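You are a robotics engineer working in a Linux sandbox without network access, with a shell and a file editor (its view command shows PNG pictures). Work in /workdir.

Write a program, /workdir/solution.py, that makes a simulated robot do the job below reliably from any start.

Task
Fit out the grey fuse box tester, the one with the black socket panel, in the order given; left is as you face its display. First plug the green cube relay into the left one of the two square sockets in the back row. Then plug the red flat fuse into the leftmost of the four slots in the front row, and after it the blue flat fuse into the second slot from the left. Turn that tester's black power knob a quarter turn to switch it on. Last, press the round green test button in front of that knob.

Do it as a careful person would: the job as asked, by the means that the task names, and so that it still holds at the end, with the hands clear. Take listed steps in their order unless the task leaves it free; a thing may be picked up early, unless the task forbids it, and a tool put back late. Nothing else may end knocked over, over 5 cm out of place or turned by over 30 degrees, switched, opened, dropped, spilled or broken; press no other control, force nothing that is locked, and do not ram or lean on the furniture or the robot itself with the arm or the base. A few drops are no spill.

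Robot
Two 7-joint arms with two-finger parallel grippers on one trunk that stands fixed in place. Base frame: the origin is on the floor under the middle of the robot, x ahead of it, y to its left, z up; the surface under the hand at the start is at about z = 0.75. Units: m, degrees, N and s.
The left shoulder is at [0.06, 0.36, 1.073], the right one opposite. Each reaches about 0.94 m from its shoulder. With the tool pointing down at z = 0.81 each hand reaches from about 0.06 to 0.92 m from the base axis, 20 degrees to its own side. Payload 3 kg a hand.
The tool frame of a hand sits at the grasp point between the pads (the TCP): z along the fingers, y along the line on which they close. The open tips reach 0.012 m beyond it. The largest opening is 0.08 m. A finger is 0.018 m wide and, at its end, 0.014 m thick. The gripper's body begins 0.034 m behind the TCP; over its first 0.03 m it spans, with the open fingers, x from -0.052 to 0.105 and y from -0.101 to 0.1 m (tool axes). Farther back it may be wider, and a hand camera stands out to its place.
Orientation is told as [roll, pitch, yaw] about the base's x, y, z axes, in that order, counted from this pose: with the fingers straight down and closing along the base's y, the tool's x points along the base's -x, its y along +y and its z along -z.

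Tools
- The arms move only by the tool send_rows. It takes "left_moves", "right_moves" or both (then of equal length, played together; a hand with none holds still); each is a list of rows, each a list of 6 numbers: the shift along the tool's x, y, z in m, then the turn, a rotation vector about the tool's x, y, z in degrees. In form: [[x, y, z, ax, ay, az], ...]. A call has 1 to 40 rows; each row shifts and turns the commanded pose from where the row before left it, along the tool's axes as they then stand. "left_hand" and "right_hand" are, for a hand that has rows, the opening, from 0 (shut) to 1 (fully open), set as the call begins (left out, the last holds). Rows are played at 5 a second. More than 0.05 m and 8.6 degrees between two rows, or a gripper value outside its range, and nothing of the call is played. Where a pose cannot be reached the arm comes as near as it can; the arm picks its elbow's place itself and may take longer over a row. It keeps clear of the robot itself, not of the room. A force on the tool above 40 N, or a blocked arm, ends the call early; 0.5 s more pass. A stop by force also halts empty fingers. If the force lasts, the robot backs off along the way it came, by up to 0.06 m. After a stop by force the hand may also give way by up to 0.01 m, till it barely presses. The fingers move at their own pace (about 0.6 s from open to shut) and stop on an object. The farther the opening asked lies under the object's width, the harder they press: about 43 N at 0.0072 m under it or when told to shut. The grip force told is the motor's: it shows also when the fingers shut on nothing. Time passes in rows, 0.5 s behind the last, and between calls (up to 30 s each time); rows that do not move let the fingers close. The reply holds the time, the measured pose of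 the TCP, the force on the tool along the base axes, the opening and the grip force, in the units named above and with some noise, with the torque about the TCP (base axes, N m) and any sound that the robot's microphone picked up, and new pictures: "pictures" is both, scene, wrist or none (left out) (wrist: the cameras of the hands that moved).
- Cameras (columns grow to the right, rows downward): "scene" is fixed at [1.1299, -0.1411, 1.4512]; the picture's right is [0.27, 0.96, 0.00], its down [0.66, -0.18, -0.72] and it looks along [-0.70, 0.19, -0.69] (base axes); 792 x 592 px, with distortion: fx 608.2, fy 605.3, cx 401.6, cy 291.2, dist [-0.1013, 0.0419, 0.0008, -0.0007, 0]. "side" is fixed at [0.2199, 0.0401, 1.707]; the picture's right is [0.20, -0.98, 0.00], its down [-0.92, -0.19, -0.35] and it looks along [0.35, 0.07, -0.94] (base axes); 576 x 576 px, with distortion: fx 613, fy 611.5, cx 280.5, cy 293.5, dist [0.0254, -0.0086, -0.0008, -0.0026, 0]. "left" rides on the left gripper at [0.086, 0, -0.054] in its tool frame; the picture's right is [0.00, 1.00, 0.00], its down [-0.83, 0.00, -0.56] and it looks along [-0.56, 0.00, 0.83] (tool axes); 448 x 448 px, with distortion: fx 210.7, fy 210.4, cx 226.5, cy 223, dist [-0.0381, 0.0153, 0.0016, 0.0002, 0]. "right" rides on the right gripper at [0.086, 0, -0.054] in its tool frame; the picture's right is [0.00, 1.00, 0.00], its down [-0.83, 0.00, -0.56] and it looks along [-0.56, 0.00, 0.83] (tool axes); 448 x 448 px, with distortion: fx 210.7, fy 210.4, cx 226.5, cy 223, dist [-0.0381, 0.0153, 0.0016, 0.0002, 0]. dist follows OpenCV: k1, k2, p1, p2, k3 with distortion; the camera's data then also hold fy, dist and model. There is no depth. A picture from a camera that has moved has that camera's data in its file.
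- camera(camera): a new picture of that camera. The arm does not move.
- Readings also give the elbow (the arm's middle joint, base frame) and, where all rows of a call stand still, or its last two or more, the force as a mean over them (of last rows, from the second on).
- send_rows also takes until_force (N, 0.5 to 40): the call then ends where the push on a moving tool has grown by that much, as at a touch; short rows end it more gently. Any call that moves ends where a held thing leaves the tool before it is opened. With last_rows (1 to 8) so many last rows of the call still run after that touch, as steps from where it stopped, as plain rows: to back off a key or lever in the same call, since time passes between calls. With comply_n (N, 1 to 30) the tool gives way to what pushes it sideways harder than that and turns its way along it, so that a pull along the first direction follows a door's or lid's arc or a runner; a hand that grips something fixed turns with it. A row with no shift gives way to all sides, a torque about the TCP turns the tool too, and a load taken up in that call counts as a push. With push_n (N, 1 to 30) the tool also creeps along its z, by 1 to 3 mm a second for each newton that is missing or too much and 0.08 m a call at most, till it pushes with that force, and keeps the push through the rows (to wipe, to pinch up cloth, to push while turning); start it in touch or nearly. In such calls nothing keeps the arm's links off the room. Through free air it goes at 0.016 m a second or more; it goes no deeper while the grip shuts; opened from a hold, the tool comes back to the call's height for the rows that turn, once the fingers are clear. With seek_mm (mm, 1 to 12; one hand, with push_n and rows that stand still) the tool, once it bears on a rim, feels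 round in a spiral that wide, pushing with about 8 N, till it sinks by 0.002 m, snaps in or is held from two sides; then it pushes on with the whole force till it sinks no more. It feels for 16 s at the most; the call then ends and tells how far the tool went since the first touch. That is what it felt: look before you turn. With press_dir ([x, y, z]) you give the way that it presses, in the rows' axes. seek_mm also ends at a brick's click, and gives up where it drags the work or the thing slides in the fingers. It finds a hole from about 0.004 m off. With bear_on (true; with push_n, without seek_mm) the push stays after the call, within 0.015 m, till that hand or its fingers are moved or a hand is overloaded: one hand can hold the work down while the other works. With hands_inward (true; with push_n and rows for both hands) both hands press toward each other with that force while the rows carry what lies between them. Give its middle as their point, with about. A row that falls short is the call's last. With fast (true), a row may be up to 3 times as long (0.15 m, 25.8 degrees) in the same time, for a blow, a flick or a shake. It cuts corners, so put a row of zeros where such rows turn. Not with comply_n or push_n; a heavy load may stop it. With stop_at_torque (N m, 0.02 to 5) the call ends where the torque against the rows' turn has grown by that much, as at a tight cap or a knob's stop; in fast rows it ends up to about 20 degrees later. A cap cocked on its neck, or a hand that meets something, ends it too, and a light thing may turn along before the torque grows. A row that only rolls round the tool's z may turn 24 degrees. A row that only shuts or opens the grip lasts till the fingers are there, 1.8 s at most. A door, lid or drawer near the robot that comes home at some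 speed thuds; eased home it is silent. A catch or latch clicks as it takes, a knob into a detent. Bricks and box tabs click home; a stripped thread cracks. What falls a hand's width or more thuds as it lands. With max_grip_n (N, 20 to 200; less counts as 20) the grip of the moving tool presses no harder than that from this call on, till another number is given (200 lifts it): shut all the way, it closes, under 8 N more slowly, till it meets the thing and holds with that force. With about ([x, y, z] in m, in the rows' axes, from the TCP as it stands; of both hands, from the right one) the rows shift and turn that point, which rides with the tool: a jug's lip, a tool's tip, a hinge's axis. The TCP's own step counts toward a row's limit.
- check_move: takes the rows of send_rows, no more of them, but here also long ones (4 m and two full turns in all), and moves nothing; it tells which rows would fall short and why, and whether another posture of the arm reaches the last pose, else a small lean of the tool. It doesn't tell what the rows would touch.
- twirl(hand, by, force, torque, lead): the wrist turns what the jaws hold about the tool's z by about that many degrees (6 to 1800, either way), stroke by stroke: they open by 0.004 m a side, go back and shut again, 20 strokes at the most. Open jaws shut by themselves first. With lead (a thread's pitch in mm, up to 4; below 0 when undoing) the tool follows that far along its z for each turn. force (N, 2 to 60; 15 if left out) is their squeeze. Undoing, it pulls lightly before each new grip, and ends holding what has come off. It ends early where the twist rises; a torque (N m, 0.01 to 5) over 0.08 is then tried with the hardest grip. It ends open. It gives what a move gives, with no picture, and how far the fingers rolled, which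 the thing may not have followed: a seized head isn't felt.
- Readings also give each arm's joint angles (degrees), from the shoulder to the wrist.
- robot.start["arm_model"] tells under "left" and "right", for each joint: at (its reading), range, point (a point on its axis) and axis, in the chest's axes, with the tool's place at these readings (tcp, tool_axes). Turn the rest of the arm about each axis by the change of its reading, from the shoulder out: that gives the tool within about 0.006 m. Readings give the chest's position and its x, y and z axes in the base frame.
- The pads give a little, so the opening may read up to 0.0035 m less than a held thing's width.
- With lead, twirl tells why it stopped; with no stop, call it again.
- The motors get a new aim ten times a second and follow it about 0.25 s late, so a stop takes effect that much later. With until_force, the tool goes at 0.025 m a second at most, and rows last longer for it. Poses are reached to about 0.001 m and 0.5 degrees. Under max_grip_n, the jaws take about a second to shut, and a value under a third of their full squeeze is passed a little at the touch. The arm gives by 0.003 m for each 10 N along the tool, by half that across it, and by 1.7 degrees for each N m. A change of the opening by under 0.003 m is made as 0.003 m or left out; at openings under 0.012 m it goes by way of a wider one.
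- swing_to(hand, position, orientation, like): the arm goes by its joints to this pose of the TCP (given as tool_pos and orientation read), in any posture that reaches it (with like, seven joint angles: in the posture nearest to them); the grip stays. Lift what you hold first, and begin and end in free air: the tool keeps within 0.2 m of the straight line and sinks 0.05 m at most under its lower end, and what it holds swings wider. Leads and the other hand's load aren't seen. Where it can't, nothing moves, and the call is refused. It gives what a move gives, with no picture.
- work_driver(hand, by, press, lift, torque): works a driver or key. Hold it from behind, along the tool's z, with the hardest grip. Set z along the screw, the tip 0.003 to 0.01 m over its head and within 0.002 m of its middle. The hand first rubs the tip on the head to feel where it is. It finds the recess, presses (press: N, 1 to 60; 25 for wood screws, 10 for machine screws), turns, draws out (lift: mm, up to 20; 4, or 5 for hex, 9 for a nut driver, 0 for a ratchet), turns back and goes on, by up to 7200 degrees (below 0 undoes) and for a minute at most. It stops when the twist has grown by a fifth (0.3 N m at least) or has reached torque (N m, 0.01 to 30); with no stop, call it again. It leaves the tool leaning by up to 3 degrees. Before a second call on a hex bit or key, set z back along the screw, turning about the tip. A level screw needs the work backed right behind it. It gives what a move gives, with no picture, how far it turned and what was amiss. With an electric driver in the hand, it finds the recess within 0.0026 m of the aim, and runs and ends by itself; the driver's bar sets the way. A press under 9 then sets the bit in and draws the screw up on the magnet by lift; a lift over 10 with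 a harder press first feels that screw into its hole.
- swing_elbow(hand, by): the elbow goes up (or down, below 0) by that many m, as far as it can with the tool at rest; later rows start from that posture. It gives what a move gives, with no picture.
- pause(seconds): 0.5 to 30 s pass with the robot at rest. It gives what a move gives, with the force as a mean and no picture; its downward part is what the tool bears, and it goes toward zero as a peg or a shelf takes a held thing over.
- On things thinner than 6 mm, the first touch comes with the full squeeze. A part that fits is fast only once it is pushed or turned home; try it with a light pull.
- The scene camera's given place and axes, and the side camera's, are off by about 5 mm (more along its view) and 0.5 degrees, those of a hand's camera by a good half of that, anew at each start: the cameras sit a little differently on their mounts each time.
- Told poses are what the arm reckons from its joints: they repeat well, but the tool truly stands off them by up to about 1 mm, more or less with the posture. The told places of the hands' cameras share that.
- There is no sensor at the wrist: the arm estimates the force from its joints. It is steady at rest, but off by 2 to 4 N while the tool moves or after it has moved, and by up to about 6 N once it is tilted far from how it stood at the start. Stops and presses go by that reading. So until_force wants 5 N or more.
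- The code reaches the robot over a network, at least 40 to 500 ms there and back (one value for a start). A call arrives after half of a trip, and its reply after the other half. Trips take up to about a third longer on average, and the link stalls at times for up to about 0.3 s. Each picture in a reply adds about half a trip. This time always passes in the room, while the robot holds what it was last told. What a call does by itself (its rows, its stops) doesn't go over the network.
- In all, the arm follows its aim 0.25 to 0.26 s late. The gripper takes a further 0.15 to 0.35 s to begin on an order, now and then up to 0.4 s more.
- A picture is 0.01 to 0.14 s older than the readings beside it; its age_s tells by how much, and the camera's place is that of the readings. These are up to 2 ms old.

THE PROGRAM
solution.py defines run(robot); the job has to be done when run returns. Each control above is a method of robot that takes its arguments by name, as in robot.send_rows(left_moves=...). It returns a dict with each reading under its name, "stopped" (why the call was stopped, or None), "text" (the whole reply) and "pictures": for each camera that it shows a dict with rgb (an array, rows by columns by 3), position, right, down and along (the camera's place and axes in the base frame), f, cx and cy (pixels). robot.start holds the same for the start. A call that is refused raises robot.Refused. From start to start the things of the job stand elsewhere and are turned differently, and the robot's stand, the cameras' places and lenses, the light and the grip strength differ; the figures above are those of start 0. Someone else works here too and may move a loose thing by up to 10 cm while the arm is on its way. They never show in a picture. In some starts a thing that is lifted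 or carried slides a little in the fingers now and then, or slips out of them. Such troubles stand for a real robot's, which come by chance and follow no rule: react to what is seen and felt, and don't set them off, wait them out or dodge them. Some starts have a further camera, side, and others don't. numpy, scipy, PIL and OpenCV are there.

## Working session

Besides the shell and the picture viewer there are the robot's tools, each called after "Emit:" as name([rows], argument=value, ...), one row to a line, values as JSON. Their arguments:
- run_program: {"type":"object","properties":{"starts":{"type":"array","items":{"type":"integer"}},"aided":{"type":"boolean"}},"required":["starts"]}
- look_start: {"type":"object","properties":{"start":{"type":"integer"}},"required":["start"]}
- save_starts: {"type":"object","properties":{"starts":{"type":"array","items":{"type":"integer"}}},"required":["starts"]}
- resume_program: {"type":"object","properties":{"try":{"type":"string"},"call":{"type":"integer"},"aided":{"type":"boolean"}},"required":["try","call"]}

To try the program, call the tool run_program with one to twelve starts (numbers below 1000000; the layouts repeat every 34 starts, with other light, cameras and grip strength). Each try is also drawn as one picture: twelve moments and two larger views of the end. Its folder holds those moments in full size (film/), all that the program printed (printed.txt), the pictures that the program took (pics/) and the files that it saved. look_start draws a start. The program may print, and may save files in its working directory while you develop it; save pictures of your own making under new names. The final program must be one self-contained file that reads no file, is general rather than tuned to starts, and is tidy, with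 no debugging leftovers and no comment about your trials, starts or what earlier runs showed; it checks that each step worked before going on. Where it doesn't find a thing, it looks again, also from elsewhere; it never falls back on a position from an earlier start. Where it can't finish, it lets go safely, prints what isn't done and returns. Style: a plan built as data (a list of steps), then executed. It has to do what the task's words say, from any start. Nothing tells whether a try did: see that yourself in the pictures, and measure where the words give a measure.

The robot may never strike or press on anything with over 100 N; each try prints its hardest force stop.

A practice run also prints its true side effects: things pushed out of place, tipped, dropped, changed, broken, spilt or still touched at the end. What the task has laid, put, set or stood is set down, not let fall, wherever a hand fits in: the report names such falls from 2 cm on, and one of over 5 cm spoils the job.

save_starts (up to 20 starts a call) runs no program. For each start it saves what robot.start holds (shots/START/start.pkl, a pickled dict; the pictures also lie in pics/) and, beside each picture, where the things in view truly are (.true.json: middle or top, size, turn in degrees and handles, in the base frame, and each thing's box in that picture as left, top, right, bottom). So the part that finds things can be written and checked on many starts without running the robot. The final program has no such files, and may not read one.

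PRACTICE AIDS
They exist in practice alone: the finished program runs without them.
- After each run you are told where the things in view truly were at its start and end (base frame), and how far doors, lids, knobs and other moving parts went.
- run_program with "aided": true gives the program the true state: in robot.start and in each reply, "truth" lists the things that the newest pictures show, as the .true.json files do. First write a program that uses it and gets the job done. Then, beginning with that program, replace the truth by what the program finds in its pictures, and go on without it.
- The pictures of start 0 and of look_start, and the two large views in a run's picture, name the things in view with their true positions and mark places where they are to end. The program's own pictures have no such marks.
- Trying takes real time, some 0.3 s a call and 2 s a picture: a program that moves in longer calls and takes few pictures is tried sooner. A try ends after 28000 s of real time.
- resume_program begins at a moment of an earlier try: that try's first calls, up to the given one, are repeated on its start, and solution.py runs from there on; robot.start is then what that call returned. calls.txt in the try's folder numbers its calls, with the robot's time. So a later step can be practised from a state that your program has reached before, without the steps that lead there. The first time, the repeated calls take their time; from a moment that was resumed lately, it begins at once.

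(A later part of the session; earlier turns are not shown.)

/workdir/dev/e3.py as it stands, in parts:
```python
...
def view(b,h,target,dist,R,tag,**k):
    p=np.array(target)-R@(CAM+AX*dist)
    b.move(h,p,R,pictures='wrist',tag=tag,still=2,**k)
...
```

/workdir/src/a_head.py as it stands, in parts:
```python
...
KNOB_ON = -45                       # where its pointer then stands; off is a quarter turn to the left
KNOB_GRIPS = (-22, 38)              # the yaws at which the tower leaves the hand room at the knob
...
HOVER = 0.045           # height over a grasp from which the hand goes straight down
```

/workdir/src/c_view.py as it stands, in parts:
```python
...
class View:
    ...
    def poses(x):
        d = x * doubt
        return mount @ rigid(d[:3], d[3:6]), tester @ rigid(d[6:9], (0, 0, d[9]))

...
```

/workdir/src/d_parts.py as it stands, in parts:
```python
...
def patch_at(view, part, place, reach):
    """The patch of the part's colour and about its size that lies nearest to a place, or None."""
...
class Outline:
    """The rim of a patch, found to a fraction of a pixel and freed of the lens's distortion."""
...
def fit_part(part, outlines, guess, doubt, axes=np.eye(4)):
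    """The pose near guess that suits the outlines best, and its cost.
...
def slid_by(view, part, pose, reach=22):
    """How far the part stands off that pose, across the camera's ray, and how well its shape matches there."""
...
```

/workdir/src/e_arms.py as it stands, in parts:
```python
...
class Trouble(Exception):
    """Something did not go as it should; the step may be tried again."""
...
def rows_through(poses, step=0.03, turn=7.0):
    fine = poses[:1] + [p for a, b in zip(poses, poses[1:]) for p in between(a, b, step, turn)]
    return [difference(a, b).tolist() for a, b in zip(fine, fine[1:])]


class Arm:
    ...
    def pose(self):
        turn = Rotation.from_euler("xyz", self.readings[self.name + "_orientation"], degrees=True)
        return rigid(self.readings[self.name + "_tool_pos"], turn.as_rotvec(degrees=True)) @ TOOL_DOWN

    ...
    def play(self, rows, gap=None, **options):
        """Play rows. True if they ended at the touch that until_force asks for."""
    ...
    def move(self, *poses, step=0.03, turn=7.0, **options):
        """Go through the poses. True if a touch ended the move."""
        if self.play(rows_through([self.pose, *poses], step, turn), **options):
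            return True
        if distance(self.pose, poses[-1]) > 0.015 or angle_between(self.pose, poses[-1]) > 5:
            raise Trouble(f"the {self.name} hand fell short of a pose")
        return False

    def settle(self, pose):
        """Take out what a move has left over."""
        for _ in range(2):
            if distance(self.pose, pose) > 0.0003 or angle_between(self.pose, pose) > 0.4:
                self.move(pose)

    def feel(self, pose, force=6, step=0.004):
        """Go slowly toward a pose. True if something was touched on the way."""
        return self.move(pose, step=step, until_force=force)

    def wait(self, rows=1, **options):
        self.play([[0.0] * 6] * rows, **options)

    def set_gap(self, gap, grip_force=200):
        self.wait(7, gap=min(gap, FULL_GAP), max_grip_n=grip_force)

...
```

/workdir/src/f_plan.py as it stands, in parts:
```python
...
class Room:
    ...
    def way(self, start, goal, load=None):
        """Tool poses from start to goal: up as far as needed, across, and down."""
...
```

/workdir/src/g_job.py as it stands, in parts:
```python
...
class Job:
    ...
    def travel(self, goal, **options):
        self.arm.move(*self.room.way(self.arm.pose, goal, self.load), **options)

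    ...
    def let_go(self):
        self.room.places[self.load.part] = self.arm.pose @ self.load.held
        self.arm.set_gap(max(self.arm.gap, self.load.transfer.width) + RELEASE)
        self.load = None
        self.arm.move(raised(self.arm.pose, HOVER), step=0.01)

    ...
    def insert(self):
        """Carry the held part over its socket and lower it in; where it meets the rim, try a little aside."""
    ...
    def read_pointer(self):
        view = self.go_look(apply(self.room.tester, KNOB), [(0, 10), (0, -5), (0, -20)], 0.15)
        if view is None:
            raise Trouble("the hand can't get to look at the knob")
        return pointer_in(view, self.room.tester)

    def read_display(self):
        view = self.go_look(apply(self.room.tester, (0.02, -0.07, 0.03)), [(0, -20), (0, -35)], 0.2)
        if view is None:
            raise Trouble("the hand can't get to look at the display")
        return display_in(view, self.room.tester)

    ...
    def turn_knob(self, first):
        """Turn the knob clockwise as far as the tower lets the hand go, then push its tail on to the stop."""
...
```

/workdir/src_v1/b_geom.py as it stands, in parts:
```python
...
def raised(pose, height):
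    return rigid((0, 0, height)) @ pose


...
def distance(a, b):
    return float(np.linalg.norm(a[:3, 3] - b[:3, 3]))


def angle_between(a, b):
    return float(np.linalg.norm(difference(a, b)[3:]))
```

```bash
cd /workdir; cat src/f_plan.py; cat dev/tail.py dev/b.sh dev/ed.py
```

```text
# ---------------------------------------------------------------- room and grasps

def finger_points(gap):
    return np.concatenate([lattice((-FINGER_HALF, 0, FINGER_HALF),
                                   np.outer((-1, 1), gap / 2 + np.linspace(0, 0.014 + 0.28 * (FINGER_TIP - z), 3)).ravel(),
                                   (z,)) for z in np.linspace(-0.034, FINGER_TIP, 9)])


HAND_POINTS = np.concatenate([
    lattice((-0.02, 0, 0.02), np.linspace(-0.102, 0.102, 15), (-0.034,)),                   # palm
    lattice((-0.032, 0.032), np.linspace(-0.104, 0.104, 15), (-0.055, -0.075, -0.1)),       # body
    lattice((-0.052, -0.04), (-0.017, 0, 0.017), (-0.045, -0.065, -0.085)),                 # block on its back
    lattice((0.05, 0.07, 0.09, 0.105), (-0.024, 0, 0.024), (-0.059, -0.085)),               # camera
    lattice((0.075,), (-0.024, 0, 0.024), (-0.04,)),
    lattice((-0.05, 0, 0.05), (-0.05, 0, 0.05), (-0.13, -0.17, -0.21, -0.26))])             # wrist
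PAD_POINTS = lattice(np.linspace(-0.008, 0.008, 9), (0,), np.linspace(-0.005, 0.011, 9))


def part_points(part):
    return np.concatenate([CORNERS * part.half, pin_box(part) * (0.5, 0.7, 1)])


class Room:
    """What the hands have to keep clear of: table, tester and the parts where they were last seen."""

    def __init__(self, tester):
        self.tester = tester
        self.places = {}

    @property
    def table(self):
        return self.tester[2, 3] + TABLE_Z

    def local(self, points):
        return apply(inv(self.tester), points)

    def within(self, box, point):
        x, y, _ = self.local(point)
        return box[0] < x < box[1] and box[2] < y < box[3]

    def boxes(self, but):
        boxes = [DECK, PANEL, TOWER, *COLLARS, *NEIGHBOURS]
        for part, pose in self.places.items():
            if part is not but:
                points = self.local(apply(pose, part_points(part)))
                (x0, y0, _), (x1, y1, top) = points.min(axis=0), points.max(axis=0)
                boxes.append((x0 - 0.004, x1 + 0.004, y0 - 0.004, y1 + 0.004, top))
        return np.array(boxes).T

    def clearance(self, points, but=None, floor=TABLE_Z):
        x, y, z = self.local(points).T[..., None]
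        x0, x1, y0, y1, top = self.boxes(but)
        beside = np.maximum(np.maximum(x0 - x, x - x1), np.maximum(y0 - y, y - y1)) - 0.001
        return min(np.maximum(beside, z - top).min(), z.min() - floor)

    def fits(self, pose, gap, but):
        """Whether the hand has room at that tool pose."""
        return (self.clearance(apply(pose, finger_points(gap)), but) > 0.0005
                and self.clearance(apply(pose, HAND_POINTS), but) > 0.003)

    def way(self, start, goal, load=None):
        """Tool poses from start to goal: up as far as needed, across, and down."""
        if np.linalg.norm((goal - start)[:2, 3]) < 0.01 and angle_between(start, goal) < 8:
            return [goal]
        points = np.concatenate([HAND_POINTS, finger_points(FULL_GAP), finger_points(0)]
                                + ([apply(load.held, part_points(load.part))] if load else []))
        for level in min(start[2, 3], goal[2, 3]) + np.arange(0, 0.3, 0.015):
            a, b = (raised(p, max(0, level - p[2, 3])) for p in (start, goal))
            across = np.concatenate([apply(p, points) for p in [a, *between(a, b, 0.015)]])
            if self.clearance(across, load and load.part, CLUTTER_Z) > 0.012:
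                break
        return [p for p, end in ((a, start), (b, goal)) if distance(p, end) > 0.001] + [goal]

    def seat(self, part):
        return self.tester @ rigid((*part.socket, part.pins + part.half[2]))

    def laid_on_table(self, part, pose):
        """The pose made level and brought to the table's height, if it is nearly so."""
        up = max(np.r_[pose[:3, :3].T, -pose[:3, :3].T], key=lambda axis: axis[2])
        if up[2] < 0.98:
            return pose
        level = nudged(pose, np.r_[0, 0, 0, np.degrees(np.cross(up, (0, 0, 1)))], np.eye(4))
        drop = self.table - apply(level, part_points(part))[:, 2].min()
        return raised(level, drop) if abs(drop) < 0.004 else pose

    def free_spot(self, part, near):
        """A place on the table in front of the tester, well away from the other parts."""
        others = [p[:3, 3] for other, p in self.places.items() if other is not part]
        spots = apply(self.tester, lattice((-0.27,), np.arange(-0.18, 0.19, 0.03), (TABLE_Z,)))
        return max(spots, key=lambda s: min([0.12] + [np.linalg.norm(s - o) for o in others])
                   - 0.02 * np.linalg.norm(s - near))


@dataclass
class Transfer:
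    """One pick and place: the tool's poses at both ends."""
    pick: np.ndarray
    place: np.ndarray
    width: float        # of the part between the pads
    gap: float          # of the open fingers
    on_floor: bool      # the fingertips go right down to the table under the part
    to_socket: bool
    square: bool = True     # the pads lie flat on two sides of the part


SIDES = (0, 0.006, -0.006, 0.0115, -0.0115, 0.015, -0.015)                  # off the middle of a face
HEIGHTS = ((0.008, 0), (0, 0.5), (0.014, 0.5), (0.02, 1.5), (-0.014, 1.5))  # along the body, and their cost


def grasps(part, pose):
    """Tool poses that take the part by two sides: (cost, tool pose, width, on_floor)."""
    floor = apply(pose, part_points(part))[:, 2].min()
    for quarter, tilt in itertools.product((0, 90, 180, 270), range(-180, 180, 10)):
        axes = pose @ yawed(quarter) @ tool((0, 0, 0), 0, tilt)
        if abs(axes[2, 1]) > 0.6 or axes[2, 2] > -0.55:
            continue
        width = 2 * part.half[0 if quarter % 180 else 1]
        up = np.array([0, 0, 1.0]) - axes[2, 1] * axes[:3, 1]
        for side, (height, dislike) in itertools.product(SIDES, HEIGHTS):
            grasp = pose @ yawed(quarter) @ tool((side, 0, height), 0, tilt)
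            lift = max(0.0, floor + TIP_ROOM - apply(grasp, finger_points(width))[:, 2].min())
            grasp[:3, 3] += lift * up / up[2]
            touching = (abs(apply(inv(pose) @ grasp, PAD_POINTS)) <= part.half).all(axis=1).mean()
            if touching > 0.12:
                yield dislike + 80 * abs(side) - touching + awkwardness(grasp, 60), grasp, width, lift > 0


def awkwardness(pose, lean_scale):
    yaw, lean = heading(pose)
    return abs(yaw - 10) / 120 + np.linalg.norm(lean) / lean_scale


def goals(room, part, pose, sure):
    """Where the part may go next: (cost, pose, to_socket). Where its socket can't be had, the table serves."""
    if sure:
        for turn in part.fits:
            yield 0, room.seat(part) @ yawed(turn), True
    spot = room.free_spot(part, pose[:3, 3])
    lying = [rigid(turn=(0, 90, 0)) @ yawed(turn) for turn in part.fits]
    if part is RELAY:
        rests = [(10, yawed(a)) for a in part.fits] + [(20, yawed(a) @ r) for a in (0, 90, 180, 270) for r in lying]
    else:
        aslant = [rigid(turn=(0, 120, 0)) @ yawed(turn) for turn in part.fits]      # from there it sinks flat
        rests = [(cost + (0 if a == -90 else 10), yawed(a) @ r) for a in (-90, 0, 90, 180)
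                 for cost, kind in ((10, lying), (13, aslant)) for r in kind]
    for cost, rest in rests:
        rest[:3, :3] = room.tester[:3, :3] @ rest[:3, :3]
        yield cost, rigid(spot - (0, 0, apply(rest, part_points(part))[:, 2].min())) @ rest, False


def square_transfers(room, part, pose, sure):
    """Transfers that hold the part by two sides, so that it can be turned over: (cost, transfer)."""
    ends = list(goals(room, part, pose, sure))
    for cost, grasp, width, on_floor in grasps(part, pose):
        for margin, dislike in ((0.016, 0), (0.008, 1)):
            if room.fits(grasp, width + margin, part):
                for end_cost, end, to_socket in ends:
                    place = end @ inv(pose) @ grasp
                    if abs(place[2, 1]) < 0.6 and place[2, 2] < -0.55:
                        yield (cost + dislike + end_cost + awkwardness(place, 30),
                               Transfer(grasp, place, width, width + margin, on_floor, to_socket))
                break


def rough_transfers(room, part, pose):
    """Transfers that take the part from above by whatever can be reached, to the free table: (cost, transfer)."""
    body = apply(pose, lattice(*(np.linspace(-h, h, 9) for h in part.half)))
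    whole = np.r_[body, apply(pose, part_points(part))]
    bottom, top = whole[:, 2].min(), body[:, 2].max()
    spot = room.free_spot(part, pose[:3, 3])
    for yaw, tilt, side in itertools.product(range(-100, 200, 10), (0, 25, -25), (0, 0.007, -0.007)):
        aslant = 1 - abs(yawed(yaw)[:3, 1] @ pose[:3, :3]).max()
        for tips in np.arange(max(bottom + 0.0015, top - 0.018), top - 0.003, 0.002):
            grasp = tool((*pose[:2, 3], 0), yaw, tilt) @ rigid((side, 0, 0))
            grasp = raised(grasp, tips - apply(grasp, finger_points(0))[:, 2].min())
            x, y, z = apply(inv(grasp), whole).T
            in_the_way = (abs(x) < FINGER_HALF + 0.003) & (z < FINGER_TIP + 0.003)
            pinched = ((abs(x) < FINGER_HALF) & (z < FINGER_TIP - 0.002)).sum()
            if pinched < 8:
                break
            low, high = y[in_the_way].min(), y[in_the_way].max()
            grasp = grasp @ rigid((0, (low + high) / 2, 0))
            if room.fits(grasp, high - low + 0.006, part):
                place = rigid(spot - (0, 0, bottom)) @ yawed(-yaw) @ rigid((*-pose[:2, 3], 0)) @ grasp
                yield (5 * aslant + 80 * abs(side) + 0.02 / (top - tips) + awkwardness(grasp, 30),
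                       Transfer(grasp, place, high - low, high - low + 0.006, False, False, False))
                break


def transfers(room, part, pose, sure):
    """Transfers for which the hand has room at both ends, the best first. sure: the pins were made out."""
    for options in (square_transfers(room, part, pose, sure), rough_transfers(room, part, pose)):
        for _, transfer in sorted(options, key=lambda option: option[0]):
            if room.fits(transfer.place, transfer.width + RELEASE, part):
                yield transfer


# ======== development recorder
import pickle as _pk, traceback as _tb
_LOG=[];_OUT=open('out.txt','w');_TRUTH=[[]]
def _say(*a): print(*a,file=_OUT,flush=True)
def _f(v,k=1,d=1): return np.round(np.asarray(v,float)*k,d).tolist()
def _d(a,b): return _f(difference(a,b)*[1000,1000,1000,1,1,1])
class _Rec:
    def __init__(s,r): s._r=r;s.start=r.start;s.Refused=r.Refused;_LOG.append(('start',{},r.start));s.t=0
    def __getattr__(s,n):
        def f(**k):
            rep=getattr(s._r,n)(**k);_LOG.append((n,k,rep))
            if rep.get('truth'): _TRUTH[0]=rep['truth']
            if n=='check_move' and 'fall short' in rep['text']: _say('   #%d'%(len(_LOG)-1),rep['text'][:130].replace('\n',' '))
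            if n=='send_rows':
                h='left' if 'left_moves' in k else 'right'
                ex=[l[:90] for l in rep['text'].split('\n') if l.startswith('heard') or 'out of reach' in l]
                if rep['stopped'] or ex: _say('   #%d t%.0f'%(len(_LOG)-1,rep['t']),h[0],rep[h+'_tool_pos'],rep[h+'_contact_force'],rep[h+'_finger_gap'],(rep['stopped'] or '').replace('the force on the tool changed by as much as was asked','touch')[:110].split(';')[0],ex or '')
            return rep
        return f
def _true(part,p):
    c=[t for t in _TRUTH[0] if t['name']==('cube relay' if part is RELAY else 'flat-pin fuse')]
    if not c: return ''
    m=apply(p,(0,0,-part.pins/2));t=min(c,key=lambda t:np.linalg.norm(t['centre']-m))
    return 'err %s yaw %s tilt %s'%(_f(m-t['centre'],1000),t['yaw'],t['tilt'])
def _desc(p): return '%s z-axis %s y-yaw %.1f'%(_f(p[:3,3],1,4),_f(p[:3,2],1,2),math.degrees(math.atan2(p[1,1],p[0,1])))
def _wrap(cls,name,after):
    old=getattr(cls,name)
    def new(s,*a,**k):
        r=old(s,*a,**k)
        try: after(s,r,*a)
        except Exception: _say(_tb.format_exc())
        return r
    setattr(cls,name,new)
def _n(): return '#%d'%(len(_LOG)-1)
_wrap(Job,'calibrate',lambda s,r:(_say(_n(),'calib',s.arm.name,_d(np.eye(4),s.arm.mount),'tester',_f(s.room.tester[:3,3],1,4),_d(np.eye(4),s.room.tester)[5]),_LOG[-1][1].update(calib=(s.arm.name,s.arm.mount,s.room.tester))))
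_wrap(Job,'examine',lambda s,r,part,place:_say(_n(),'examine',part.name,_f(place,1,3),r if r is None else 'seated' if r.seated else (_desc(r.pose),bool(r.sure),_true(part,r.pose))))
_wrap(Job,'choose',lambda s,r,part,*a:_say(_n(),'choose',[(round(heading(p)[0]),_f(heading(p)[1],1,0)[:2]) for p in (r.pick,r.place)],_f((inv(a[0].pose)@r.pick)[:3,3],1000),_f(r.gap,1000),r.on_floor,r.to_socket,'square' if r.square else 'rough'))
_wrap(Job,'pick',lambda s,r,part,*a:_say(_n(),'picked gap',s.arm.gap,'held',_f(s.load.held[:3,3],1000),_true(part,s.arm.pose@s.load.held)))
_wrap(Job,'held_in',lambda s,r,v:_say(_n(),'load slid',_d(s.load.held,r)[:3],'now',_true(s.load.part,s.arm.pose@r)))
_wrap(Job,'offer',lambda s,r,v:_say(_n(),'offer short',_f(r,1000)))
_wrap(Job,'read_pointer',lambda s,r:_say(_n(),'pointer',r))
_wrap(Job,'read_display',lambda s,r:_say(_n(),'display lit',_f(r.mean(),1,3),None if s.display is None else _f(np.sum(r!=s.display)/s.display.sum(),1,3)))
_wrap(Job,'tester_in',lambda s,r,v:_say(_n(),'tester_in',_d(s.room.tester,r)))
_lg=Job.let_go
def _let(s):
    p=s.arm.pose@s.load.held;_say(_n(),'let go: vs seat',_f(p[:3,3]-s.room.seat(s.load.part)[:3,3],1000),_true(s.load.part,p));_lg(s)
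Job.let_go=_let
_fp=fit_part
def fit_part(part,outlines,guess,doubt,*a):
    r=_fp(part,outlines,guess,doubt,*a)
    if doubt[0]!=0.01: _say('      fit',_d(guess,r[0]),'match',[round(o.match(part,r[0]),2) for o in outlines]) if distance(guess,r[0])<0.02 else 0
    return r
_run=run
def print(*a,**k):
    import builtins
    if 'file' not in k: _say('>>',*a)
    else: builtins.print(*a,**k)
def run(robot):
    try: _run(_Rec(robot))
    except BaseException: _say(_tb.format_exc());raise
    finally: _pk.dump(_LOG,open('log.pkl','wb'))
#!/bin/bash
cd /workdir; cat src/[a-g]_*.py dev/tail.py $@ > solution.py; python3 -c "import ast;ast.parse(open('solution.py').read())"
def sub(f,a,b):
    f=[g for g in __import__('glob').glob('/workdir/src/'+f+'_*.py')][0] if len(f)==1 else f
    s=open(f).read(); assert s.count(a)==1,(f,a,s.count(a)); open(f,'w').write(s.replace(a,b))
```

```bash
cd /workdir; cat src/g_job.py
```

```text
# ---------------------------------------------------------------- the job

LOOKS = [(yaw, tilt) for tilt in (-5, 12, -22) for yaw in (-45, 45, 0, -80, 80)]
# Offsets (ahead of the hand, across it) at which a part is offered to its socket. A slide away from
# the hand's camera hardly shows in the picture, so it is felt for.
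PROBES = [(0, 0), (-0.0025, 0), (-0.005, 0), (0.0025, 0), (0, 0.002), (0, -0.002), (-0.0075, 0)]
ATTEMPTS = 12


@dataclass
class Found:
    """A part as a close look showed it."""
    pose: np.ndarray
    outlines: list
    sure: bool = True       # it could be told which way the pins point
    seated: bool = False


@dataclass
class Load:
    """A part in the fingers."""
    part: Part
    held: np.ndarray        # its pose in the tool's frame
    transfer: Transfer


def other_hand(name):
    return "left" if name == "right" else "right"


class Job:
    def __init__(self, robot):
        self.robot = robot
        readings = dict(robot.start)
        self.arms = {name: Arm(robot, name, readings) for name in ("left", "right")}
        self.arm = None         # the arm at work; the other one is parked
        self.hands = {part: part.hand for part in PARTS}
        self.room = None
        self.views = [View(p) for p in robot.start["pictures"].values()]    # recent ones, the newest last
        self.looks = list(LOOKS)
        self.load = None
        self.blocked = []       # tool poses at which a grasp met something
        self.display = None     # its lit spots before the test

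    # ---- getting about

    def park(self, arm):
        if self.room:
            arm.move(raised(arm.pose, max(0.0, self.room.table + 0.2 - arm.pose[2, 3])))
        home = tool((0.45, 0.47 if arm.name == "left" else -0.47, 1.1))
        try:
            arm.move(home, step=0.045, gap=FULL_GAP)
        except Trouble:
            arm.swing(home)

    def use(self, name):
        """Put that arm to work."""
        arm = self.arms[name]
        if arm is not self.arm:
            self.park(self.arms[other_hand(name)])
            self.arm = arm
        if arm.mount is None and self.room:
            self.calibrate()
        return arm

    def travel(self, goal, **options):
        self.arm.move(*self.room.way(self.arm.pose, goal, self.load), **options)

    def look(self):
        self.arm.wait()
        self.views = self.views[-9:] + [self.arm.look()]
        return self.views[-1]

    def go_look(self, place, looks, span):
        """Look at a place from the first of the (yaw, tilt) pairs that the arm has room and reach for."""
        ahead = heading(self.room.tester @ TOOL_DOWN)[0]
        for yaw, tilt in looks:
            pose = tool(place, ahead + yaw, tilt) @ rigid(-CAMERA - span * CAMERA_AIM)
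            if (self.room.clearance(apply(pose, np.r_[HAND_POINTS, finger_points(FULL_GAP)])) > 0.02
                    and self.arm.reaches(self.room.way(self.arm.pose, pose))):
                self.travel(pose, gap=FULL_GAP, step=0.04)
                return self.look()
        return None

    def survey(self, name):
        """New pictures of the table: from high up on that hand's side, and from the fixed cameras."""
        arm, side = self.use(name), 1 if name == "left" else -1
        self.views = []
        self.park(arm)
        for x, y, tilt in ((0.42, 0.12, 30), (0.42, 0.38, 30), (0.62, 0.3, 10), (0.62, 0.0, 10)):
            pose = tool((x, side * y, 1.04), 0, tilt)
            if arm.reaches([pose]):
                arm.move(pose, step=0.045)
                self.look()
        self.park(arm)
        for camera in self.robot.start["pictures"]:
            if camera not in self.arms:
                self.views.append(View(arm.call("camera", camera=camera)["pictures"][camera]))

    # ---- the tester

    def find_tester(self):
        for hand in (None, "left", "right"):
            if hand:
                self.survey(hand)
            spots = [spot_tester(view, TABLE_HEIGHT - TABLE_Z) for view in self.views]
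            score, pose = max(spots, key=lambda spot: spot[0], default=(0, None))
            if score > 0.65:
                self.room = Room(pose)
                return
        raise Trouble("the tester is not to be seen")

    def calibrate(self):
        """Find how the working hand's camera sits and where exactly the tester stands, from its labels."""
        side = 1 if self.arm.name == "left" else -1
        aim = apply(self.room.tester, (-0.075, -0.055 + 0.02 * side, 0))
        views = [self.go_look(aim, [(yaw * side, tilt - d) for d in (0, 10, 20)], span)
                 for yaw, tilt, span in ((-65, 5, 0.19), (0, -20, 0.17), (0, 24, 0.19), (65, 5, 0.19))]
        views = [view for view in views if view]
        if len(views) < 3:
            raise Trouble(f"the {self.arm.name} hand can't get to look at the tester")
        score, rough = spot_tester(views[1], self.room.tester[2, 3])
        mount, tester, share = fit_labels(views, np.eye(4), rough if score > 0.7 else self.room.tester,
                                          (0.003, 0.4), (0.01, 2.0), (8, 6, 4, 3, 2))
        if share < 0.45:
            raise Trouble("the tester's labels are not where they should be")
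        self.arm.mount, self.room.tester = mount, tester

    def tester_in(self, view):
        """The tester's pose as the arm reckons it in the posture of that view."""
        _, tester, share = fit_labels([view], self.arm.mount, self.room.tester, (1e-6, 1e-4), (0.0005, 0.1), (3, 2))
        return tester if share > 0.15 else self.room.tester

    # ---- finding parts

    def sightings(self, part):
        """Places where recent pictures show something of the part's colour and size, the likeliest first."""
        found = []
        for age, view in enumerate(reversed(self.views)):
            for contour in patches(view, part.colour):
                place = view.on_level(middle_of(contour), self.room.table + 0.015)
                if self.room.within(DECK, place):
                    place = view.on_level(middle_of(contour), self.room.tester[2, 3] + 0.012)
                size = cv2.contourArea(contour) / max(usual_area(view, part, place), 1)
                if self.room.within(WORK_AREA, place) and 0.25 < size < 2:
                    solid = cv2.contourArea(contour) / hull_area(contour)
                    far = np.linalg.norm(place - self.room.places[part][:3, 3]) if part in self.room.places else 0
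                    found.append((abs(math.log(size / 0.9)) + 2 * (1 - solid) + 0.03 * age + far, place))
        return [place for _, place in sorted(found, key=lambda f: f[0])]

    def observe(self, part, place):
        """Outlines of the part from two sides, if it is at or near that place."""
        def hidden(look):
            ray = tool((0, 0, 0), *look)[:3, :3] @ CAMERA_AIM
            return self.room.clearance(place - (0, 0, 0.008) - np.outer(np.arange(0.03, 0.15, 0.005), ray), part) < 0

        looks, outlines = sorted(self.looks, key=hidden), []
        while len(outlines) < 2:
            view = self.go_look(place, looks, 0.17)
            patch = view and patch_at(view, part, place, 0.04 if outlines else 0.13)
            if view is None or (patch is None and not outlines):
                return []
            if patch is not None:
                outlines.append(Outline(view, patch, part.colour))
                place = view.on_level(middle_of(patch), place[2])
            yaw = heading(inv(self.room.tester) @ self.arm.pose)[0]
            looks = [look for look in looks if abs(look[0] - yaw) > 40]
        return outlines

    def is_seated(self, part, outlines):
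        """Whether the outlines show the part standing in its socket, all the way down."""
        top = part.pins + 2 * part.half[2]
        shown = replace(part, half=(*part.half[:2], (top - COLLAR_Z) / 2))
        seat = self.room.tester @ rigid((*part.socket, (top + COLLAR_Z) / 2))
        pose, _ = fit_part(shown, outlines, seat, (0.003, 0.003, 0.003, 6, 8, 4))
        off = abs(difference(seat, pose) - (0, 0, -0.001, 0, 0, 0))
        return min(o.match(shown, pose) for o in outlines) > 0.5 and (off < (0.006, 0.004, 0.003, 10, 18, 10)).all()

    def with_pins(self, part, pose, outlines):
        """The body's pose turned so that the pins lie along -z, and whether that is sure."""
        body = apply(pose, CORNERS * part.half)
        under = body[:, 2].min() - self.room.table
        in_the_open = under < 0.004 and self.room.clearance(body, part, floor=-1.0) > 0.03
        flips = [(0, 0, 0), (180, 0, 0)] + [(90, 0, 0), (-90, 0, 0), (0, 90, 0), (0, -90, 0)] * (part is RELAY)
        turns = sorted((pose @ rigid(turn=flip) for flip in flips), key=lambda t: t[2, 2])
        upended, upright = turns[0], turns[-1]
        if upright[2, 2] > 0.95 and abs(under - part.pins) < 0.003:
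            return upright, part is RELAY
        level = [(pin_texture(part, t, [o.view for o in outlines]), t) for t in turns if abs(t[2, 2]) < 0.7]
        if not level:
            return upended, in_the_open
        (busy, best), (calm, _) = sorted(level, key=lambda t: -t[0])[:2]
        if part is RELAY and busy < 1.5 * calm:
            return upended, in_the_open
        return best, in_the_open

    def examine(self, part, place):
        """Look closely at a place. Gives the part as found there, or None."""
        hand = self.hands[part]
        shoulder = (0.06, 0.36 if hand == "left" else -0.36)
        self.use(hand if np.linalg.norm(place[:2] - shoulder) < 0.83 else other_hand(hand))
        outlines = self.observe(part, place)
        if not outlines:
            return None
        if self.is_seated(part, outlines):
            return Found(self.room.seat(part), outlines, seated=True)
        pose = body_pose(part, outlines)
        if (np.mean([o.match(part, pose) for o in outlines]) < 0.55
                or apply(pose, CORNERS * part.half)[:, 2].min() < self.room.table - 0.004):
            return None
        pose, sure = self.with_pins(part, pose, outlines)
        return Found(self.room.laid_on_table(part, pose), outlines, sure)

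    def locate(self, part):
        """Find the part: where it last was, where pictures show it, and then by looking round."""
        last = [self.room.places[part][:3, 3]] if part in self.room.places else []
        for hand in (None, self.hands[part], other_hand(self.hands[part])):
            if hand:
                self.survey(hand)
            tried = []
            while len(tried) < 4:
                fresh = [place for place in (self.sightings(part) + last if hand else last + self.sightings(part))
                         if all(np.linalg.norm((place - t)[:2]) > 0.025 for t in tried)]
                if not fresh:
                    break
                tried.append(fresh[0])
                found = self.examine(part, fresh[0])
                if found:
                    self.room.places[part] = found.pose
                    return found
            self.looks = self.looks[2:] + self.looks[:2]
        raise Trouble(f"the {part.name} is not to be seen")

    def note_others(self, part):
        """Keep track of where the parts lie that are still to come."""
        for other in PARTS[PARTS.index(part) + 1:]:
            for place in self.sightings(other)[:1]:
                self.room.places[other] = rigid(place - (0, 0, 0.01), (90, 0, 0)) @ yawed(90)

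    # ---- handling parts

    def choose(self, part, found):
        """The best transfer that the working arm can reach."""
        hopeless = []
        for transfer in transfers(self.room, part, found.pose, found.sure):
            if any(distance(transfer.pick, b) < 0.02 and angle_between(transfer.pick, b) < 25 for b in self.blocked):
                continue
            if any(angle_between(transfer.pick, h.pick) < 15 and angle_between(transfer.place, h.place) < 15
                   and transfer.to_socket == h.to_socket for h in hopeless):
                continue
            load = Load(part, inv(transfer.pick) @ found.pose, transfer)
            there = self.room.way(self.arm.pose, raised(transfer.pick, HOVER))
            onward = self.room.way(transfer.pick, raised(transfer.place, HOVER), load)
            if self.arm.reaches([*there, transfer.pick, *onward, transfer.place]):
                return transfer
            hopeless.append(transfer)
            if len(hopeless) > 25:
                break
        self.hands[part] = other_hand(self.arm.name)
        self.blocked = []
        raise Trouble(f"the {self.arm.name} hand has no way to take the {part.name}")

    def pick(self, part, found, transfer):
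        """Go over the part, make sure that it is still there, go down and shut the fingers on it."""
        arm, held = self.arm, inv(transfer.pick) @ found.pose
        self.travel(raised(transfer.pick, HOVER), gap=transfer.gap)
        arm.settle(raised(transfer.pick, HOVER))
        view = self.look()
        patch = patch_at(view, part, found.pose[:3, 3], 0.015)
        if patch is None:
            raise Trouble(f"the {part.name} is no longer where it was")
        outline = Outline(view, patch, part.colour)
        seen, _ = fit_part(part, found.outlines + [outline] * 2, found.pose, (0.002, 0.002, 0.0001, 0.1, 0.1, 2))
        if outline.match(part, seen) < 0.4 or distance(seen, found.pose) > 0.005 or angle_between(seen, found.pose) > 8:
            raise Trouble(f"the {part.name} doesn't lie as it seemed to")
        grasp = seen @ inv(held)
        arm.settle(raised(grasp, HOVER))
        touched = arm.feel(raised(grasp, -0.004 if transfer.on_floor else 0), step=0.004)
        short = arm.pose[2, 3] - grasp[2, 3]
        if touched and short > 0.003:
            self.blocked.append(grasp)
            raise Trouble(f"the hand met something on its way down to the {part.name}")
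        if touched and transfer.on_floor:
            seen = raised(seen, short + TIP_ROOM)
            arm.move(raised(arm.pose, TIP_ROOM))
        arm.set_gap(0)
        if arm.gap < 0.005 or (transfer.square and abs(arm.gap - transfer.width) > 0.004):
            arm.set_gap(transfer.gap)
            raise Trouble(f"the fingers did not close on the {part.name}")
        held[[0, 2], 3] = (inv(arm.pose) @ seen)[[0, 2], 3]     # along y the fingers have centred it
        self.load = Load(part, held, transfer)

    def held_in(self, view):
        """The held part's pose in the tool's frame, allowing for how far the view shows it to have sunk."""
        part, pose = self.load.part, self.arm.pose
        expected = pose @ self.load.held
        patch = patch_at(view, part, expected[:3, 3], 0.025)
        if patch is None or abs(self.arm.gap - self.load.transfer.width) > 0.004:
            raise Trouble(f"the {part.name} is no longer held as it was")
        seen, _ = fit_part(part, [Outline(view, patch, part.colour)], expected,
                           (0.004, 0.001, 0.004, 0.01, 0.01, 0.01), pose)
        shift, ray = (seen - expected)[:3, 3], (expected - view.pose)[:3, 3]
        weight = ray * (1, 1, 0.05)     # the picture leaves the place along its ray open; things slide downward
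        return inv(pose) @ rigid(shift - ray * (shift @ weight) / (ray @ weight)) @ expected

    def let_go(self):
        self.room.places[self.load.part] = self.arm.pose @ self.load.held
        self.arm.set_gap(max(self.arm.gap, self.load.transfer.width) + RELEASE)
        self.load = None
        self.arm.move(raised(self.arm.pose, HOVER), step=0.01)

    def set_down(self, place):
        """Lower the held part at that tool pose till it rests, and let go."""
        self.travel(raised(place, 0.025))
        self.arm.feel(raised(place, -0.012), step=0.003)
        self.let_go()

    def offer(self, target):
        """Lower the held part gently toward that tool pose. Gives how far short of it the tool stopped."""
        self.arm.settle(raised(target, COLLAR_Z + 0.005))
        self.arm.feel(raised(target, -0.005), step=0.002)
        return self.arm.pose[2, 3] - target[2, 3]

    def insert(self):
        """Carry the held part over its socket and lower it in; where it meets the rim, try a little aside."""
        arm, part, place = self.arm, self.load.part, self.load.transfer.place
        turn = 90 * round(heading(inv(self.room.tester) @ place @ self.load.held @ TOOL_DOWN)[0] / 90)
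        seat = inv(self.room.tester) @ self.room.seat(part) @ yawed(turn)
        across = yawed(heading(place)[0])[:3, :3]
        for offset in PROBES:
            self.travel(raised(place, COLLAR_Z + 0.016))
            view = self.look()
            target = rigid(across @ (*offset, 0)) @ self.tester_in(view) @ seat @ inv(self.held_in(view))
            if not self.room.fits(raised(target, 0.003), arm.gap, part):
                raise Trouble(f"the {part.name} has slid too far in the fingers")
            short = self.offer(target)
            if short < part.pins / 2:
                break
            arm.move(raised(target, COLLAR_Z + 0.016))
        else:
            raise Trouble(f"the {part.name} doesn't go into its socket")
        if short > 0.0012:      # the pins are in, but the body may have caught on the rim
            asides = [target @ rigid((0, y, 0)) for y in (0.0012, -0.0012)]
            stops = [(short - 0.0005, target)] + [(self.offer(aside), aside) for aside in asides]
            self.offer(min(stops, key=lambda stop: stop[0])[1])
        self.let_go()

    def plug_in(self, part):
        """Bring the part into its socket, by way of the table where it lies badly, till it is seen seated."""
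        for _ in range(4):
            found = self.locate(part)
            if found.seated:
                return
            self.note_others(part)
            transfer = self.choose(part, found)
            self.pick(part, found, transfer)
            self.views = []
            if transfer.to_socket:
                self.insert()
            else:
                self.set_down(transfer.place)
        raise Trouble(f"the {part.name} is still not in its socket")

    def recover(self):
        """After a trouble: put down what is held, or note where it fell, and get the hand clear."""
        if self.load and self.arm.gap > 0.004:
            transfer = self.load.transfer
            self.set_down(transfer.pick if transfer.to_socket else transfer.place)
        elif self.load:
            fallen = self.arm.pose @ self.load.held
            fallen[2, 3] = self.room.tester[2, 3] + (0.01 if self.room.within(DECK, fallen[:3, 3]) else -0.03)
            self.room.places[self.load.part], self.load = fallen, None
        if self.arm and self.room:
            self.arm.move(raised(self.arm.pose, max(0.0, self.room.table + 0.13 - self.arm.pose[2, 3])))

    # ---- the controls

    def read_pointer(self):
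        view = self.go_look(apply(self.room.tester, KNOB), [(0, 10), (0, -5), (0, -20)], 0.15)
        if view is None:
            raise Trouble("the hand can't get to look at the knob")
        return pointer_in(view, self.room.tester)

    def read_display(self):
        view = self.go_look(apply(self.room.tester, (0.02, -0.07, 0.03)), [(0, -20), (0, -35)], 0.2)
        if view is None:
            raise Trouble("the hand can't get to look at the display")
        return display_in(view, self.room.tester)

    def knob_grip(self, yaw, back=0.0, side=0.0):
        """The tool pose astride the knob's bar. The hand leans away from the display tower."""
        return self.room.tester @ rigid(KNOB) @ yawed(yaw) @ tool((-0.003 - back, side, 0.002), 0, -25)

    def turn_knob(self, first):
        """Turn the knob clockwise as far as the tower lets the hand go, then push its tail on to the stop."""
        arm, last, gap = self.arm, KNOB_GRIPS[0], 0.024
        above = raised(self.knob_grip(first, back=0.008), 0.035)
        self.travel(above, gap=gap)
        arm.settle(above)
        if arm.feel(self.knob_grip(first)) and distance(arm.pose, self.knob_grip(first)) > 0.003:
            raise Trouble("the fingers don't get down beside the knob")
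        arm.settle(self.knob_grip(first))
        try:
            arm.set_gap(0, grip_force=20)
            if not 0.006 < arm.gap < 0.016:
                raise Trouble("the fingers did not close on the knob")
            arm.move(*(self.knob_grip(yaw) for yaw in np.linspace(first, last, 16)[1:]))
        finally:
            arm.set_gap(gap)
        behind = self.knob_grip(last, back=0.02, side=0.003)
        arm.move(self.knob_grip(last, back=0.02), step=0.005)
        arm.settle(behind)
        arm.feel(self.knob_grip(last, back=0.02, side=0.017), force=10, step=0.0007)
        arm.move(behind, raised(behind, 0.05), step=0.01)

    def switch_on(self):
        self.use("right")
        pointer = self.read_pointer()
        if pointer > KNOB_ON + 8:
            self.turn_knob(np.clip(pointer, *KNOB_GRIPS))
            if self.read_pointer() > KNOB_ON + 8:
                raise Trouble("the knob has not gone all the way round")
        self.display = self.read_display()
        if self.display.mean() < 0.03:
            raise Trouble("the display stays dark")

    def press_test(self):
        """Press the button with the shut fingertips. The display then shows what is plugged in."""
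        arm = self.use("right")
        touch = self.room.tester @ raised(tool(BUTTON), FINGER_TIP)
        self.travel(raised(touch, 0.02), gap=0)
        arm.settle(raised(touch, 0.006))
        arm.feel(raised(touch, -0.008), step=0.001)
        for force in (18, 30):
            arm.wait(4, push_n=force)
            if touch[2, 3] - arm.pose[2, 3] > 0.004:
                break
        arm.move(raised(touch, 0.05), step=0.01)
        if np.sum(self.read_display() != self.display) < 0.08 * self.display.sum():
            raise Trouble("the display has not answered the test button")

    def withdraw(self):
        self.recover()
        for arm in self.arms.values():
            self.park(arm)


PLAN = [
    ("find the tester", Job.find_tester, ()),
    ("plug in the green relay", Job.plug_in, (RELAY,)),
    ("plug in the red fuse", Job.plug_in, (RED_FUSE,)),
    ("plug in the blue fuse", Job.plug_in, (BLUE_FUSE,)),
    ("turn the power knob", Job.switch_on, ()),
    ("press the test button", Job.press_test, ()),
]


def carry_out(job, title, step, arguments):
    """Do one step, trying again after a trouble. True if it worked."""
    for attempt in range(ATTEMPTS):
        try:
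            if attempt:
                job.recover()
            step(job, *arguments)
            print("done:", title)
            return True
        except Trouble as trouble:
            print(f"{title}: {trouble}")
    return False


def run(robot):
    job = Job(robot)
    for number, step in enumerate(PLAN):
        if not carry_out(job, *step):
            print("not done:", "; ".join(title for title, _, _ in PLAN[number:]))
            break
    carry_out(job, "take the hands away", Job.withdraw, ())
```

```bash
cd /workdir; cat > /tmp/e1.py <<'EOF'
import sys; sys.path.insert(0,'dev'); from ed import sub
# 1
sub('g','''        patch = patch_at(view, part, expected[:3, 3], 0.025)
        if patch is None or abs(self.arm.gap - self.load.transfer.width) > 0.004:
            raise Trouble(f"the {part.name} is no longer held as it was")
        seen, _ = fit_part(part, [Outline(view, patch, part.colour)], expected,
                           (0.004, 0.001, 0.004, 0.01, 0.01, 0.01), pose)
        shift, ray = (seen - expected)[:3, 3], (expected - view.pose)[:3, 3]
''','''        shift, score = slid_by(view, part, expected)
        if score < 0.5 or abs(self.arm.gap - self.load.transfer.width) > 0.004:
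            raise Trouble(f"the {part.name} is no longer held as it was")
        ray = (expected - view.pose)[:3, 3]
''')
# 2
sub('g','(off < (0.006, 0.004, 0.003, 10, 18, 10)).all()','(off < SEATED_WITHIN).all()')
sub('g','ATTEMPTS = 12\n','SEATED_WITHIN = (0.007, 0.004, 0.0035, 12, 35, 12)      # shifts and turns that a look at a seated part may show\nATTEMPTS = 12\n')
# 3
sub('e','''    def move(self, *poses, step=0.03, turn=7.0, **options):
        """Go through the poses. True if a touch ended the move."""
        if self.play(rows_through([self.pose, *poses], step, turn), **options):
            return True
        if distance(self.pose, poses[-1]) > 0.015 or angle_between(self.pose, poses[-1]) > 5:
''','''    def move(self, *poses, step=0.03, turn=7.0, slack=1.0, **options):
        """Go through the poses. True if a touch ended the move. slack scales how far short it may fall."""
        if self.play(rows_through([self.pose, *poses], step, turn), **options):
            return True
        if distance(self.pose, poses[-1]) > 0.015 * slack or angle_between(self.pose, poses[-1]) > 5 * slack:
''')
sub('e','''    def feel(self, pose, force=6, step=0.004):
        """Go slowly toward a pose. True if something was touched on the way."""
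        return self.move(pose, step=step, until_force=force)
''','''    def feel(self, pose, force=6, step=0.004, **options):
        """Go slowly toward a pose. True if something was touched on the way."""
        return self.move(pose, step=step, until_force=force, **options)
''')
sub('g','''        self.travel(raised(place, 0.025))
        self.arm.feel(raised(place, -0.012), step=0.003)
        self.let_go()
''','''        self.travel(raised(place, 0.025), slack=4)
        self.arm.feel(raised(self.arm.pose, place[2, 3] - 0.012 - self.arm.pose[2, 3]), step=0.002, slack=4)
        self.let_go()
''')
sub('g','''        self.arm.move(raised(self.arm.pose, HOVER), step=0.01)

    def set_down''','''        self.arm.move(raised(self.arm.pose, HOVER), step=0.01, slack=4)

    def set_down''')
sub('g','''        if self.load and self.arm.gap > 0.004:
            transfer = self.load.transfer
            self.set_down(transfer.pick if transfer.to_socket else transfer.place)
''','''        if self.load:
            self.arm.set_gap(0)
        if self.load and self.arm.gap > 0.004:
            transfer = self.load.transfer
            self.set_down(transfer.pick if transfer.to_socket else transfer.place)
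''')
sub('g','''            self.arm.move(raised(self.arm.pose, max(0.0, self.room.table + 0.13 - self.arm.pose[2, 3])))

    # ---- the controls''','''            self.arm.move(raised(self.arm.pose, max(0.0, self.room.table + 0.13 - self.arm.pose[2, 3])), slack=4)

    # ---- the controls''')
# 5
sub('g','''        touched = arm.feel(raised(grasp, -0.004 if transfer.on_floor else 0), step=0.004)
''','''        touched = arm.feel(raised(grasp, 0.004)) or arm.feel(raised(grasp, -0.003 * transfer.on_floor), step=0.0012)
''')
# 6
sub('g','''        self.travel(raised(touch, 0.02), gap=0)
        arm.settle(raised(touch, 0.006))
        arm.feel(raised(touch, -0.008), step=0.001)
        for force in (18, 30):
            arm.wait(4, push_n=force)
            if touch[2, 3] - arm.pose[2, 3] > 0.004:
                break
        arm.move(raised(touch, 0.05), step=0.01)
        if np.sum(self.read_display() != self.display) < 0.08 * self.display.sum():
            raise Trouble("the display has not answered the test button")
''','''        for force in (15, 28):
            self.travel(raised(touch, 0.02), gap=0)
            arm.settle(raised(touch, 0.006))
            arm.feel(raised(touch, -0.008), step=0.001)
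            arm.wait(4, push_n=force)
            arm.move(raised(touch, 0.05), step=0.01)
            if np.sum(self.read_display() != self.display) > 0.08 * self.display.sum():
                return
        raise Trouble("the display has not answered the test button")
''')
sub('g','''        if pointer > KNOB_ON + 8:
            self.turn_knob(np.clip(pointer, *KNOB_GRIPS))
            if self.read_pointer() > KNOB_ON + 8:''','''        if pointer > KNOB_ON + 8:
            self.turn_knob(np.clip(pointer, *KNOB_GRIPS))
            if self.read_pointer() > KNOB_ON + 8:''')
EOF
python3 /tmp/e1.py; grep -E '>>|examine|choose|pointer|limit|short' runs/018_start7/out.txt | cut -c1-190 | head -80
```

```text
>> done: find the tester
#26 examine green relay [0.622, 0.2, 0.765] ('[0.6116, 0.1962, 0.7722] z-axis [-0.0, -0.0, 1.0] y-yaw 99.5', True, 'err [0.6, 0.2, 0.2] yaw 100.0 tilt 0')
#27 choose [(9, [0.0, -0.0]), (0, [-0.0, 0.0])] [0.0, 0.0, 8.0] 44.0 False True square
#42 offer short 0.1
#52 examine green relay [0.723, 0.06, 0.812] seated
>> done: plug in the green relay
#78 examine red fuse [0.452, 0.035, 0.755] ('[0.4501, 0.0262, 0.7553] z-axis [-0.01, -1.0, -0.0] y-yaw -0.4', True, 'err [0.2, -0.8, 1.3] yaw 180.0 tilt 90')
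#79 choose [(-90, [-0.0, 50.0]), (0, [-0.0, -40.0])] [-10.9, -0.0, 8.0] 45.0 True True square
#95 offer short 0.1
#105 examine red fuse [0.644, 0.087, 0.813] seated
>> done: plug in the red fuse
#113 examine blue fuse [0.444, -0.09, 0.756] ('[0.4504, -0.0938, 0.7553] z-axis [-0.01, -1.0, -0.0] y-yaw -0.5', True, 'err [0.4, -0.8, 1.3] yaw 180.0 tilt 90')
#114 choose [(-90, [-0.0, 50.0]), (0, [-0.0, -40.0])] [-10.9, 0.0, 8.0] 45.0 True True square
#130 offer short 0.1
#140 examine blue fuse [0.645, 0.033, 0.813] ('[0.6481, 0.0328, 0.8132] z-axis [-0.29, -0.01, -0.96] y-yaw -90.4', False, 'err [2.8, -0.2, 11.9] yaw -90.0 tilt 13')
#141 choose [(0, [-1.0, 7.0]), (90, [0.0, 50.0])] [-0.0, 0.0, -14.0] 37.0 False False square
#162 examine blue fuse [0.452, 0.03, 0.767] ('[0.4518, 0.0318, 0.7553] z-axis [0.01, 1.0, 0.0] y-yaw 179.3', True, 'err [0.7, -0.2, 1.3] yaw 0.0 tilt 90')
#163 choose [(89, [0.0, 50.0]), (0, [-0.0, -40.0])] [-10.9, -0.0, 8.0] 45.0 True True square
>> plug in the blue fuse: the blue fuse has slid too far in the fingers
#189 examine blue fuse [0.451, 0.033, 0.754] ('[0.452, 0.0326, 0.7553] z-axis [0.02, 1.0, 0.0] y-yaw 178.6', True, 'err [-0.2, -0.4, 1.3] yaw -1.0 tilt 90')
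#190 choose [(89, [0.0, 50.0]), (0, [-0.0, -40.0])] [-10.9, 0.0, 8.0] 45.0 True True square
>> plug in the blue fuse: the blue fuse has slid too far in the fingers
#216 examine blue fuse [0.453, 0.033, 0.756] ('[0.4522, 0.0317, 0.7553] z-axis [0.04, 1.0, 0.0] y-yaw 177.9', True, 'err [-0.0, -0.3, 1.3] yaw -1.0 tilt 90')
#217 choose [(88, [0.0, 50.0]), (0, [-0.0, -40.0])] [-10.9, 0.0, 8.0] 45.0 True True square
>> plug in the blue fuse: the blue fuse has slid too far in the fingers
#243 examine blue fuse [0.453, 0.031, 0.754] ('[0.4531, 0.0314, 0.7553] z-axis [0.05, 1.0, 0.0] y-yaw 177.1', True, 'err [0.8, 0.4, 1.3] yaw -2.0 tilt 90')
#244 choose [(87, [0.0, 50.0]), (0, [-0.0, -40.0])] [-10.9, -0.0, 8.0] 45.0 True True square
>> plug in the blue fuse: the blue fuse has slid too far in the fingers
#270 examine blue fuse [0.453, 0.031, 0.754] ('[0.4529, 0.0304, 0.7553] z-axis [0.07, 1.0, -0.0] y-yaw 176.2', True, 'err [0.5, -0.5, 1.3] yaw -3.0 tilt 90')
#271 choose [(86, [0.0, 50.0]), (0, [-0.0, -40.0])] [-10.9, 0.0, 8.0] 45.0 True True square
>> plug in the blue fuse: the blue fuse has slid too far in the fingers
#297 examine blue fuse [0.453, 0.03, 0.755] ('[0.4534, 0.0282, 0.7553] z-axis [0.07, 1.0, 0.0] y-yaw 175.8', True, 'err [0.0, 0.2, 1.3] yaw -4.0 tilt 90')
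#298 choose [(86, [0.0, 50.0]), (0, [-0.0, -40.0])] [-10.9, 0.0, 8.0] 45.0 True True square
>> plug in the blue fuse: the right hand was stopped: stopped in row 13 (right hand): the held thing left the tool; the commanded pose is now the measured one
#322 examine blue fuse [0.453, 0.028, 0.753] ('[0.5069, 0.0158, 0.7553] z-axis [0.52, 0.86, -0.0] y-yaw 148.8', True, 'err [-0.2, -0.4, 1.3] yaw -31.0 tilt 90')
#323 choose [(59, [0.0, 0.0]), (-90, [-0.0, 0.0])] [-8.6, 0.0, 8.0] 45.0 True False square
#344 examine blue fuse [0.452, 0.03, 0.757] ('[0.4526, 0.0299, 0.7553] z-axis [-0.01, -1.0, -0.0] y-yaw -0.3', True, 'err [0.6, -1.1, 1.3] yaw 180.0 tilt 90')
#345 choose [(-90, [-0.0, 50.0]), (0, [-0.0, -40.0])] [-10.9, 0.0, 8.0] 45.0 True True square
>> plug in the blue fuse: the blue fuse has slid too far in the fingers
#371 examine blue fuse [0.453, 0.029, 0.754] ('[0.4528, 0.0289, 0.7553] z-axis [-0.0, -1.0, -0.0] y-yaw -0.2', True, 'err [0.8, -1.1, 1.3] yaw 180.0 tilt 90')
#372 choose [(-90, [-0.0, 50.0]), (0, [-0.0, -40.0])] [-10.9, 0.0, 8.0] 45.0 True True square
>> plug in the blue fuse: the blue fuse has slid too far in the fingers
>> plug in the blue fuse: the right hand was stopped: stopped in row 4 (right hand): the held thing left the tool; the commanded pose is now the measured one
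#396 examine blue fuse [0.453, 0.029, 0.761] ('[0.4531, 0.028, 0.7553] z-axis [-0.01, -1.0, -0.0] y-yaw -0.4', True, 'err [0.2, -1.0, 1.3] yaw 180.0 tilt 90')
#397 choose [(-90, [-0.0, 50.0]), (0, [-0.0, -40.0])] [-10.9, -0.0, 8.0] 45.0 True True square
>> plug in the blue fuse: the right hand was stopped: stopped in row 22 (right hand): the held thing left the tool; the commanded pose is now the measured one
#417 examine blue fuse [0.587, 0.026, 0.801] ('[0.5789, 0.0187, 0.7721] z-axis [-0.33, 0.09, -0.94] y-yaw -104.1', False, 'err [3.9, -1.9, 11.7] yaw -104.0 tilt 21')
#418 choose [(0, [0.0, 25.0]), (0, [0.0, 25.0])] [-11.6, 1.6, -13.8] 36.7 False False rough
>> plug in the blue fuse: the fingers did not close on the blue fuse
#437 examine blue fuse [0.579, 0.019, 0.772] ('[0.5815, 0.0226, 0.7712] z-axis [-0.39, -0.01, -0.92] y-yaw -90.5', False, 'err [4.8, -0.3, 10.7] yaw -90.0 tilt 25')
#438 choose [(0, [0.0, -25.0]), (0, [0.0, -25.0])] [-9.0, 0.2, -21.1] 35.1 False False rough
#459 examine blue fuse [0.452, 0.03, 0.77] ('[0.4651, 0.0298, 0.7553] z-axis [1.0, -0.02, -0.0] y-yaw 88.8', True, 'err [0.1, -0.1, 1.3] yaw -90.0 tilt 90')
#460 choose [(-1, [0.0, 50.0]), (0, [-0.0, -40.0])] [-10.9, 0.0, 8.0] 45.0 True True square
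>> plug in the blue fuse: the blue fuse has slid too far in the fingers
>> not done: plug in the blue fuse; turn the power knob; press the test button
>> done: take the hands away
```

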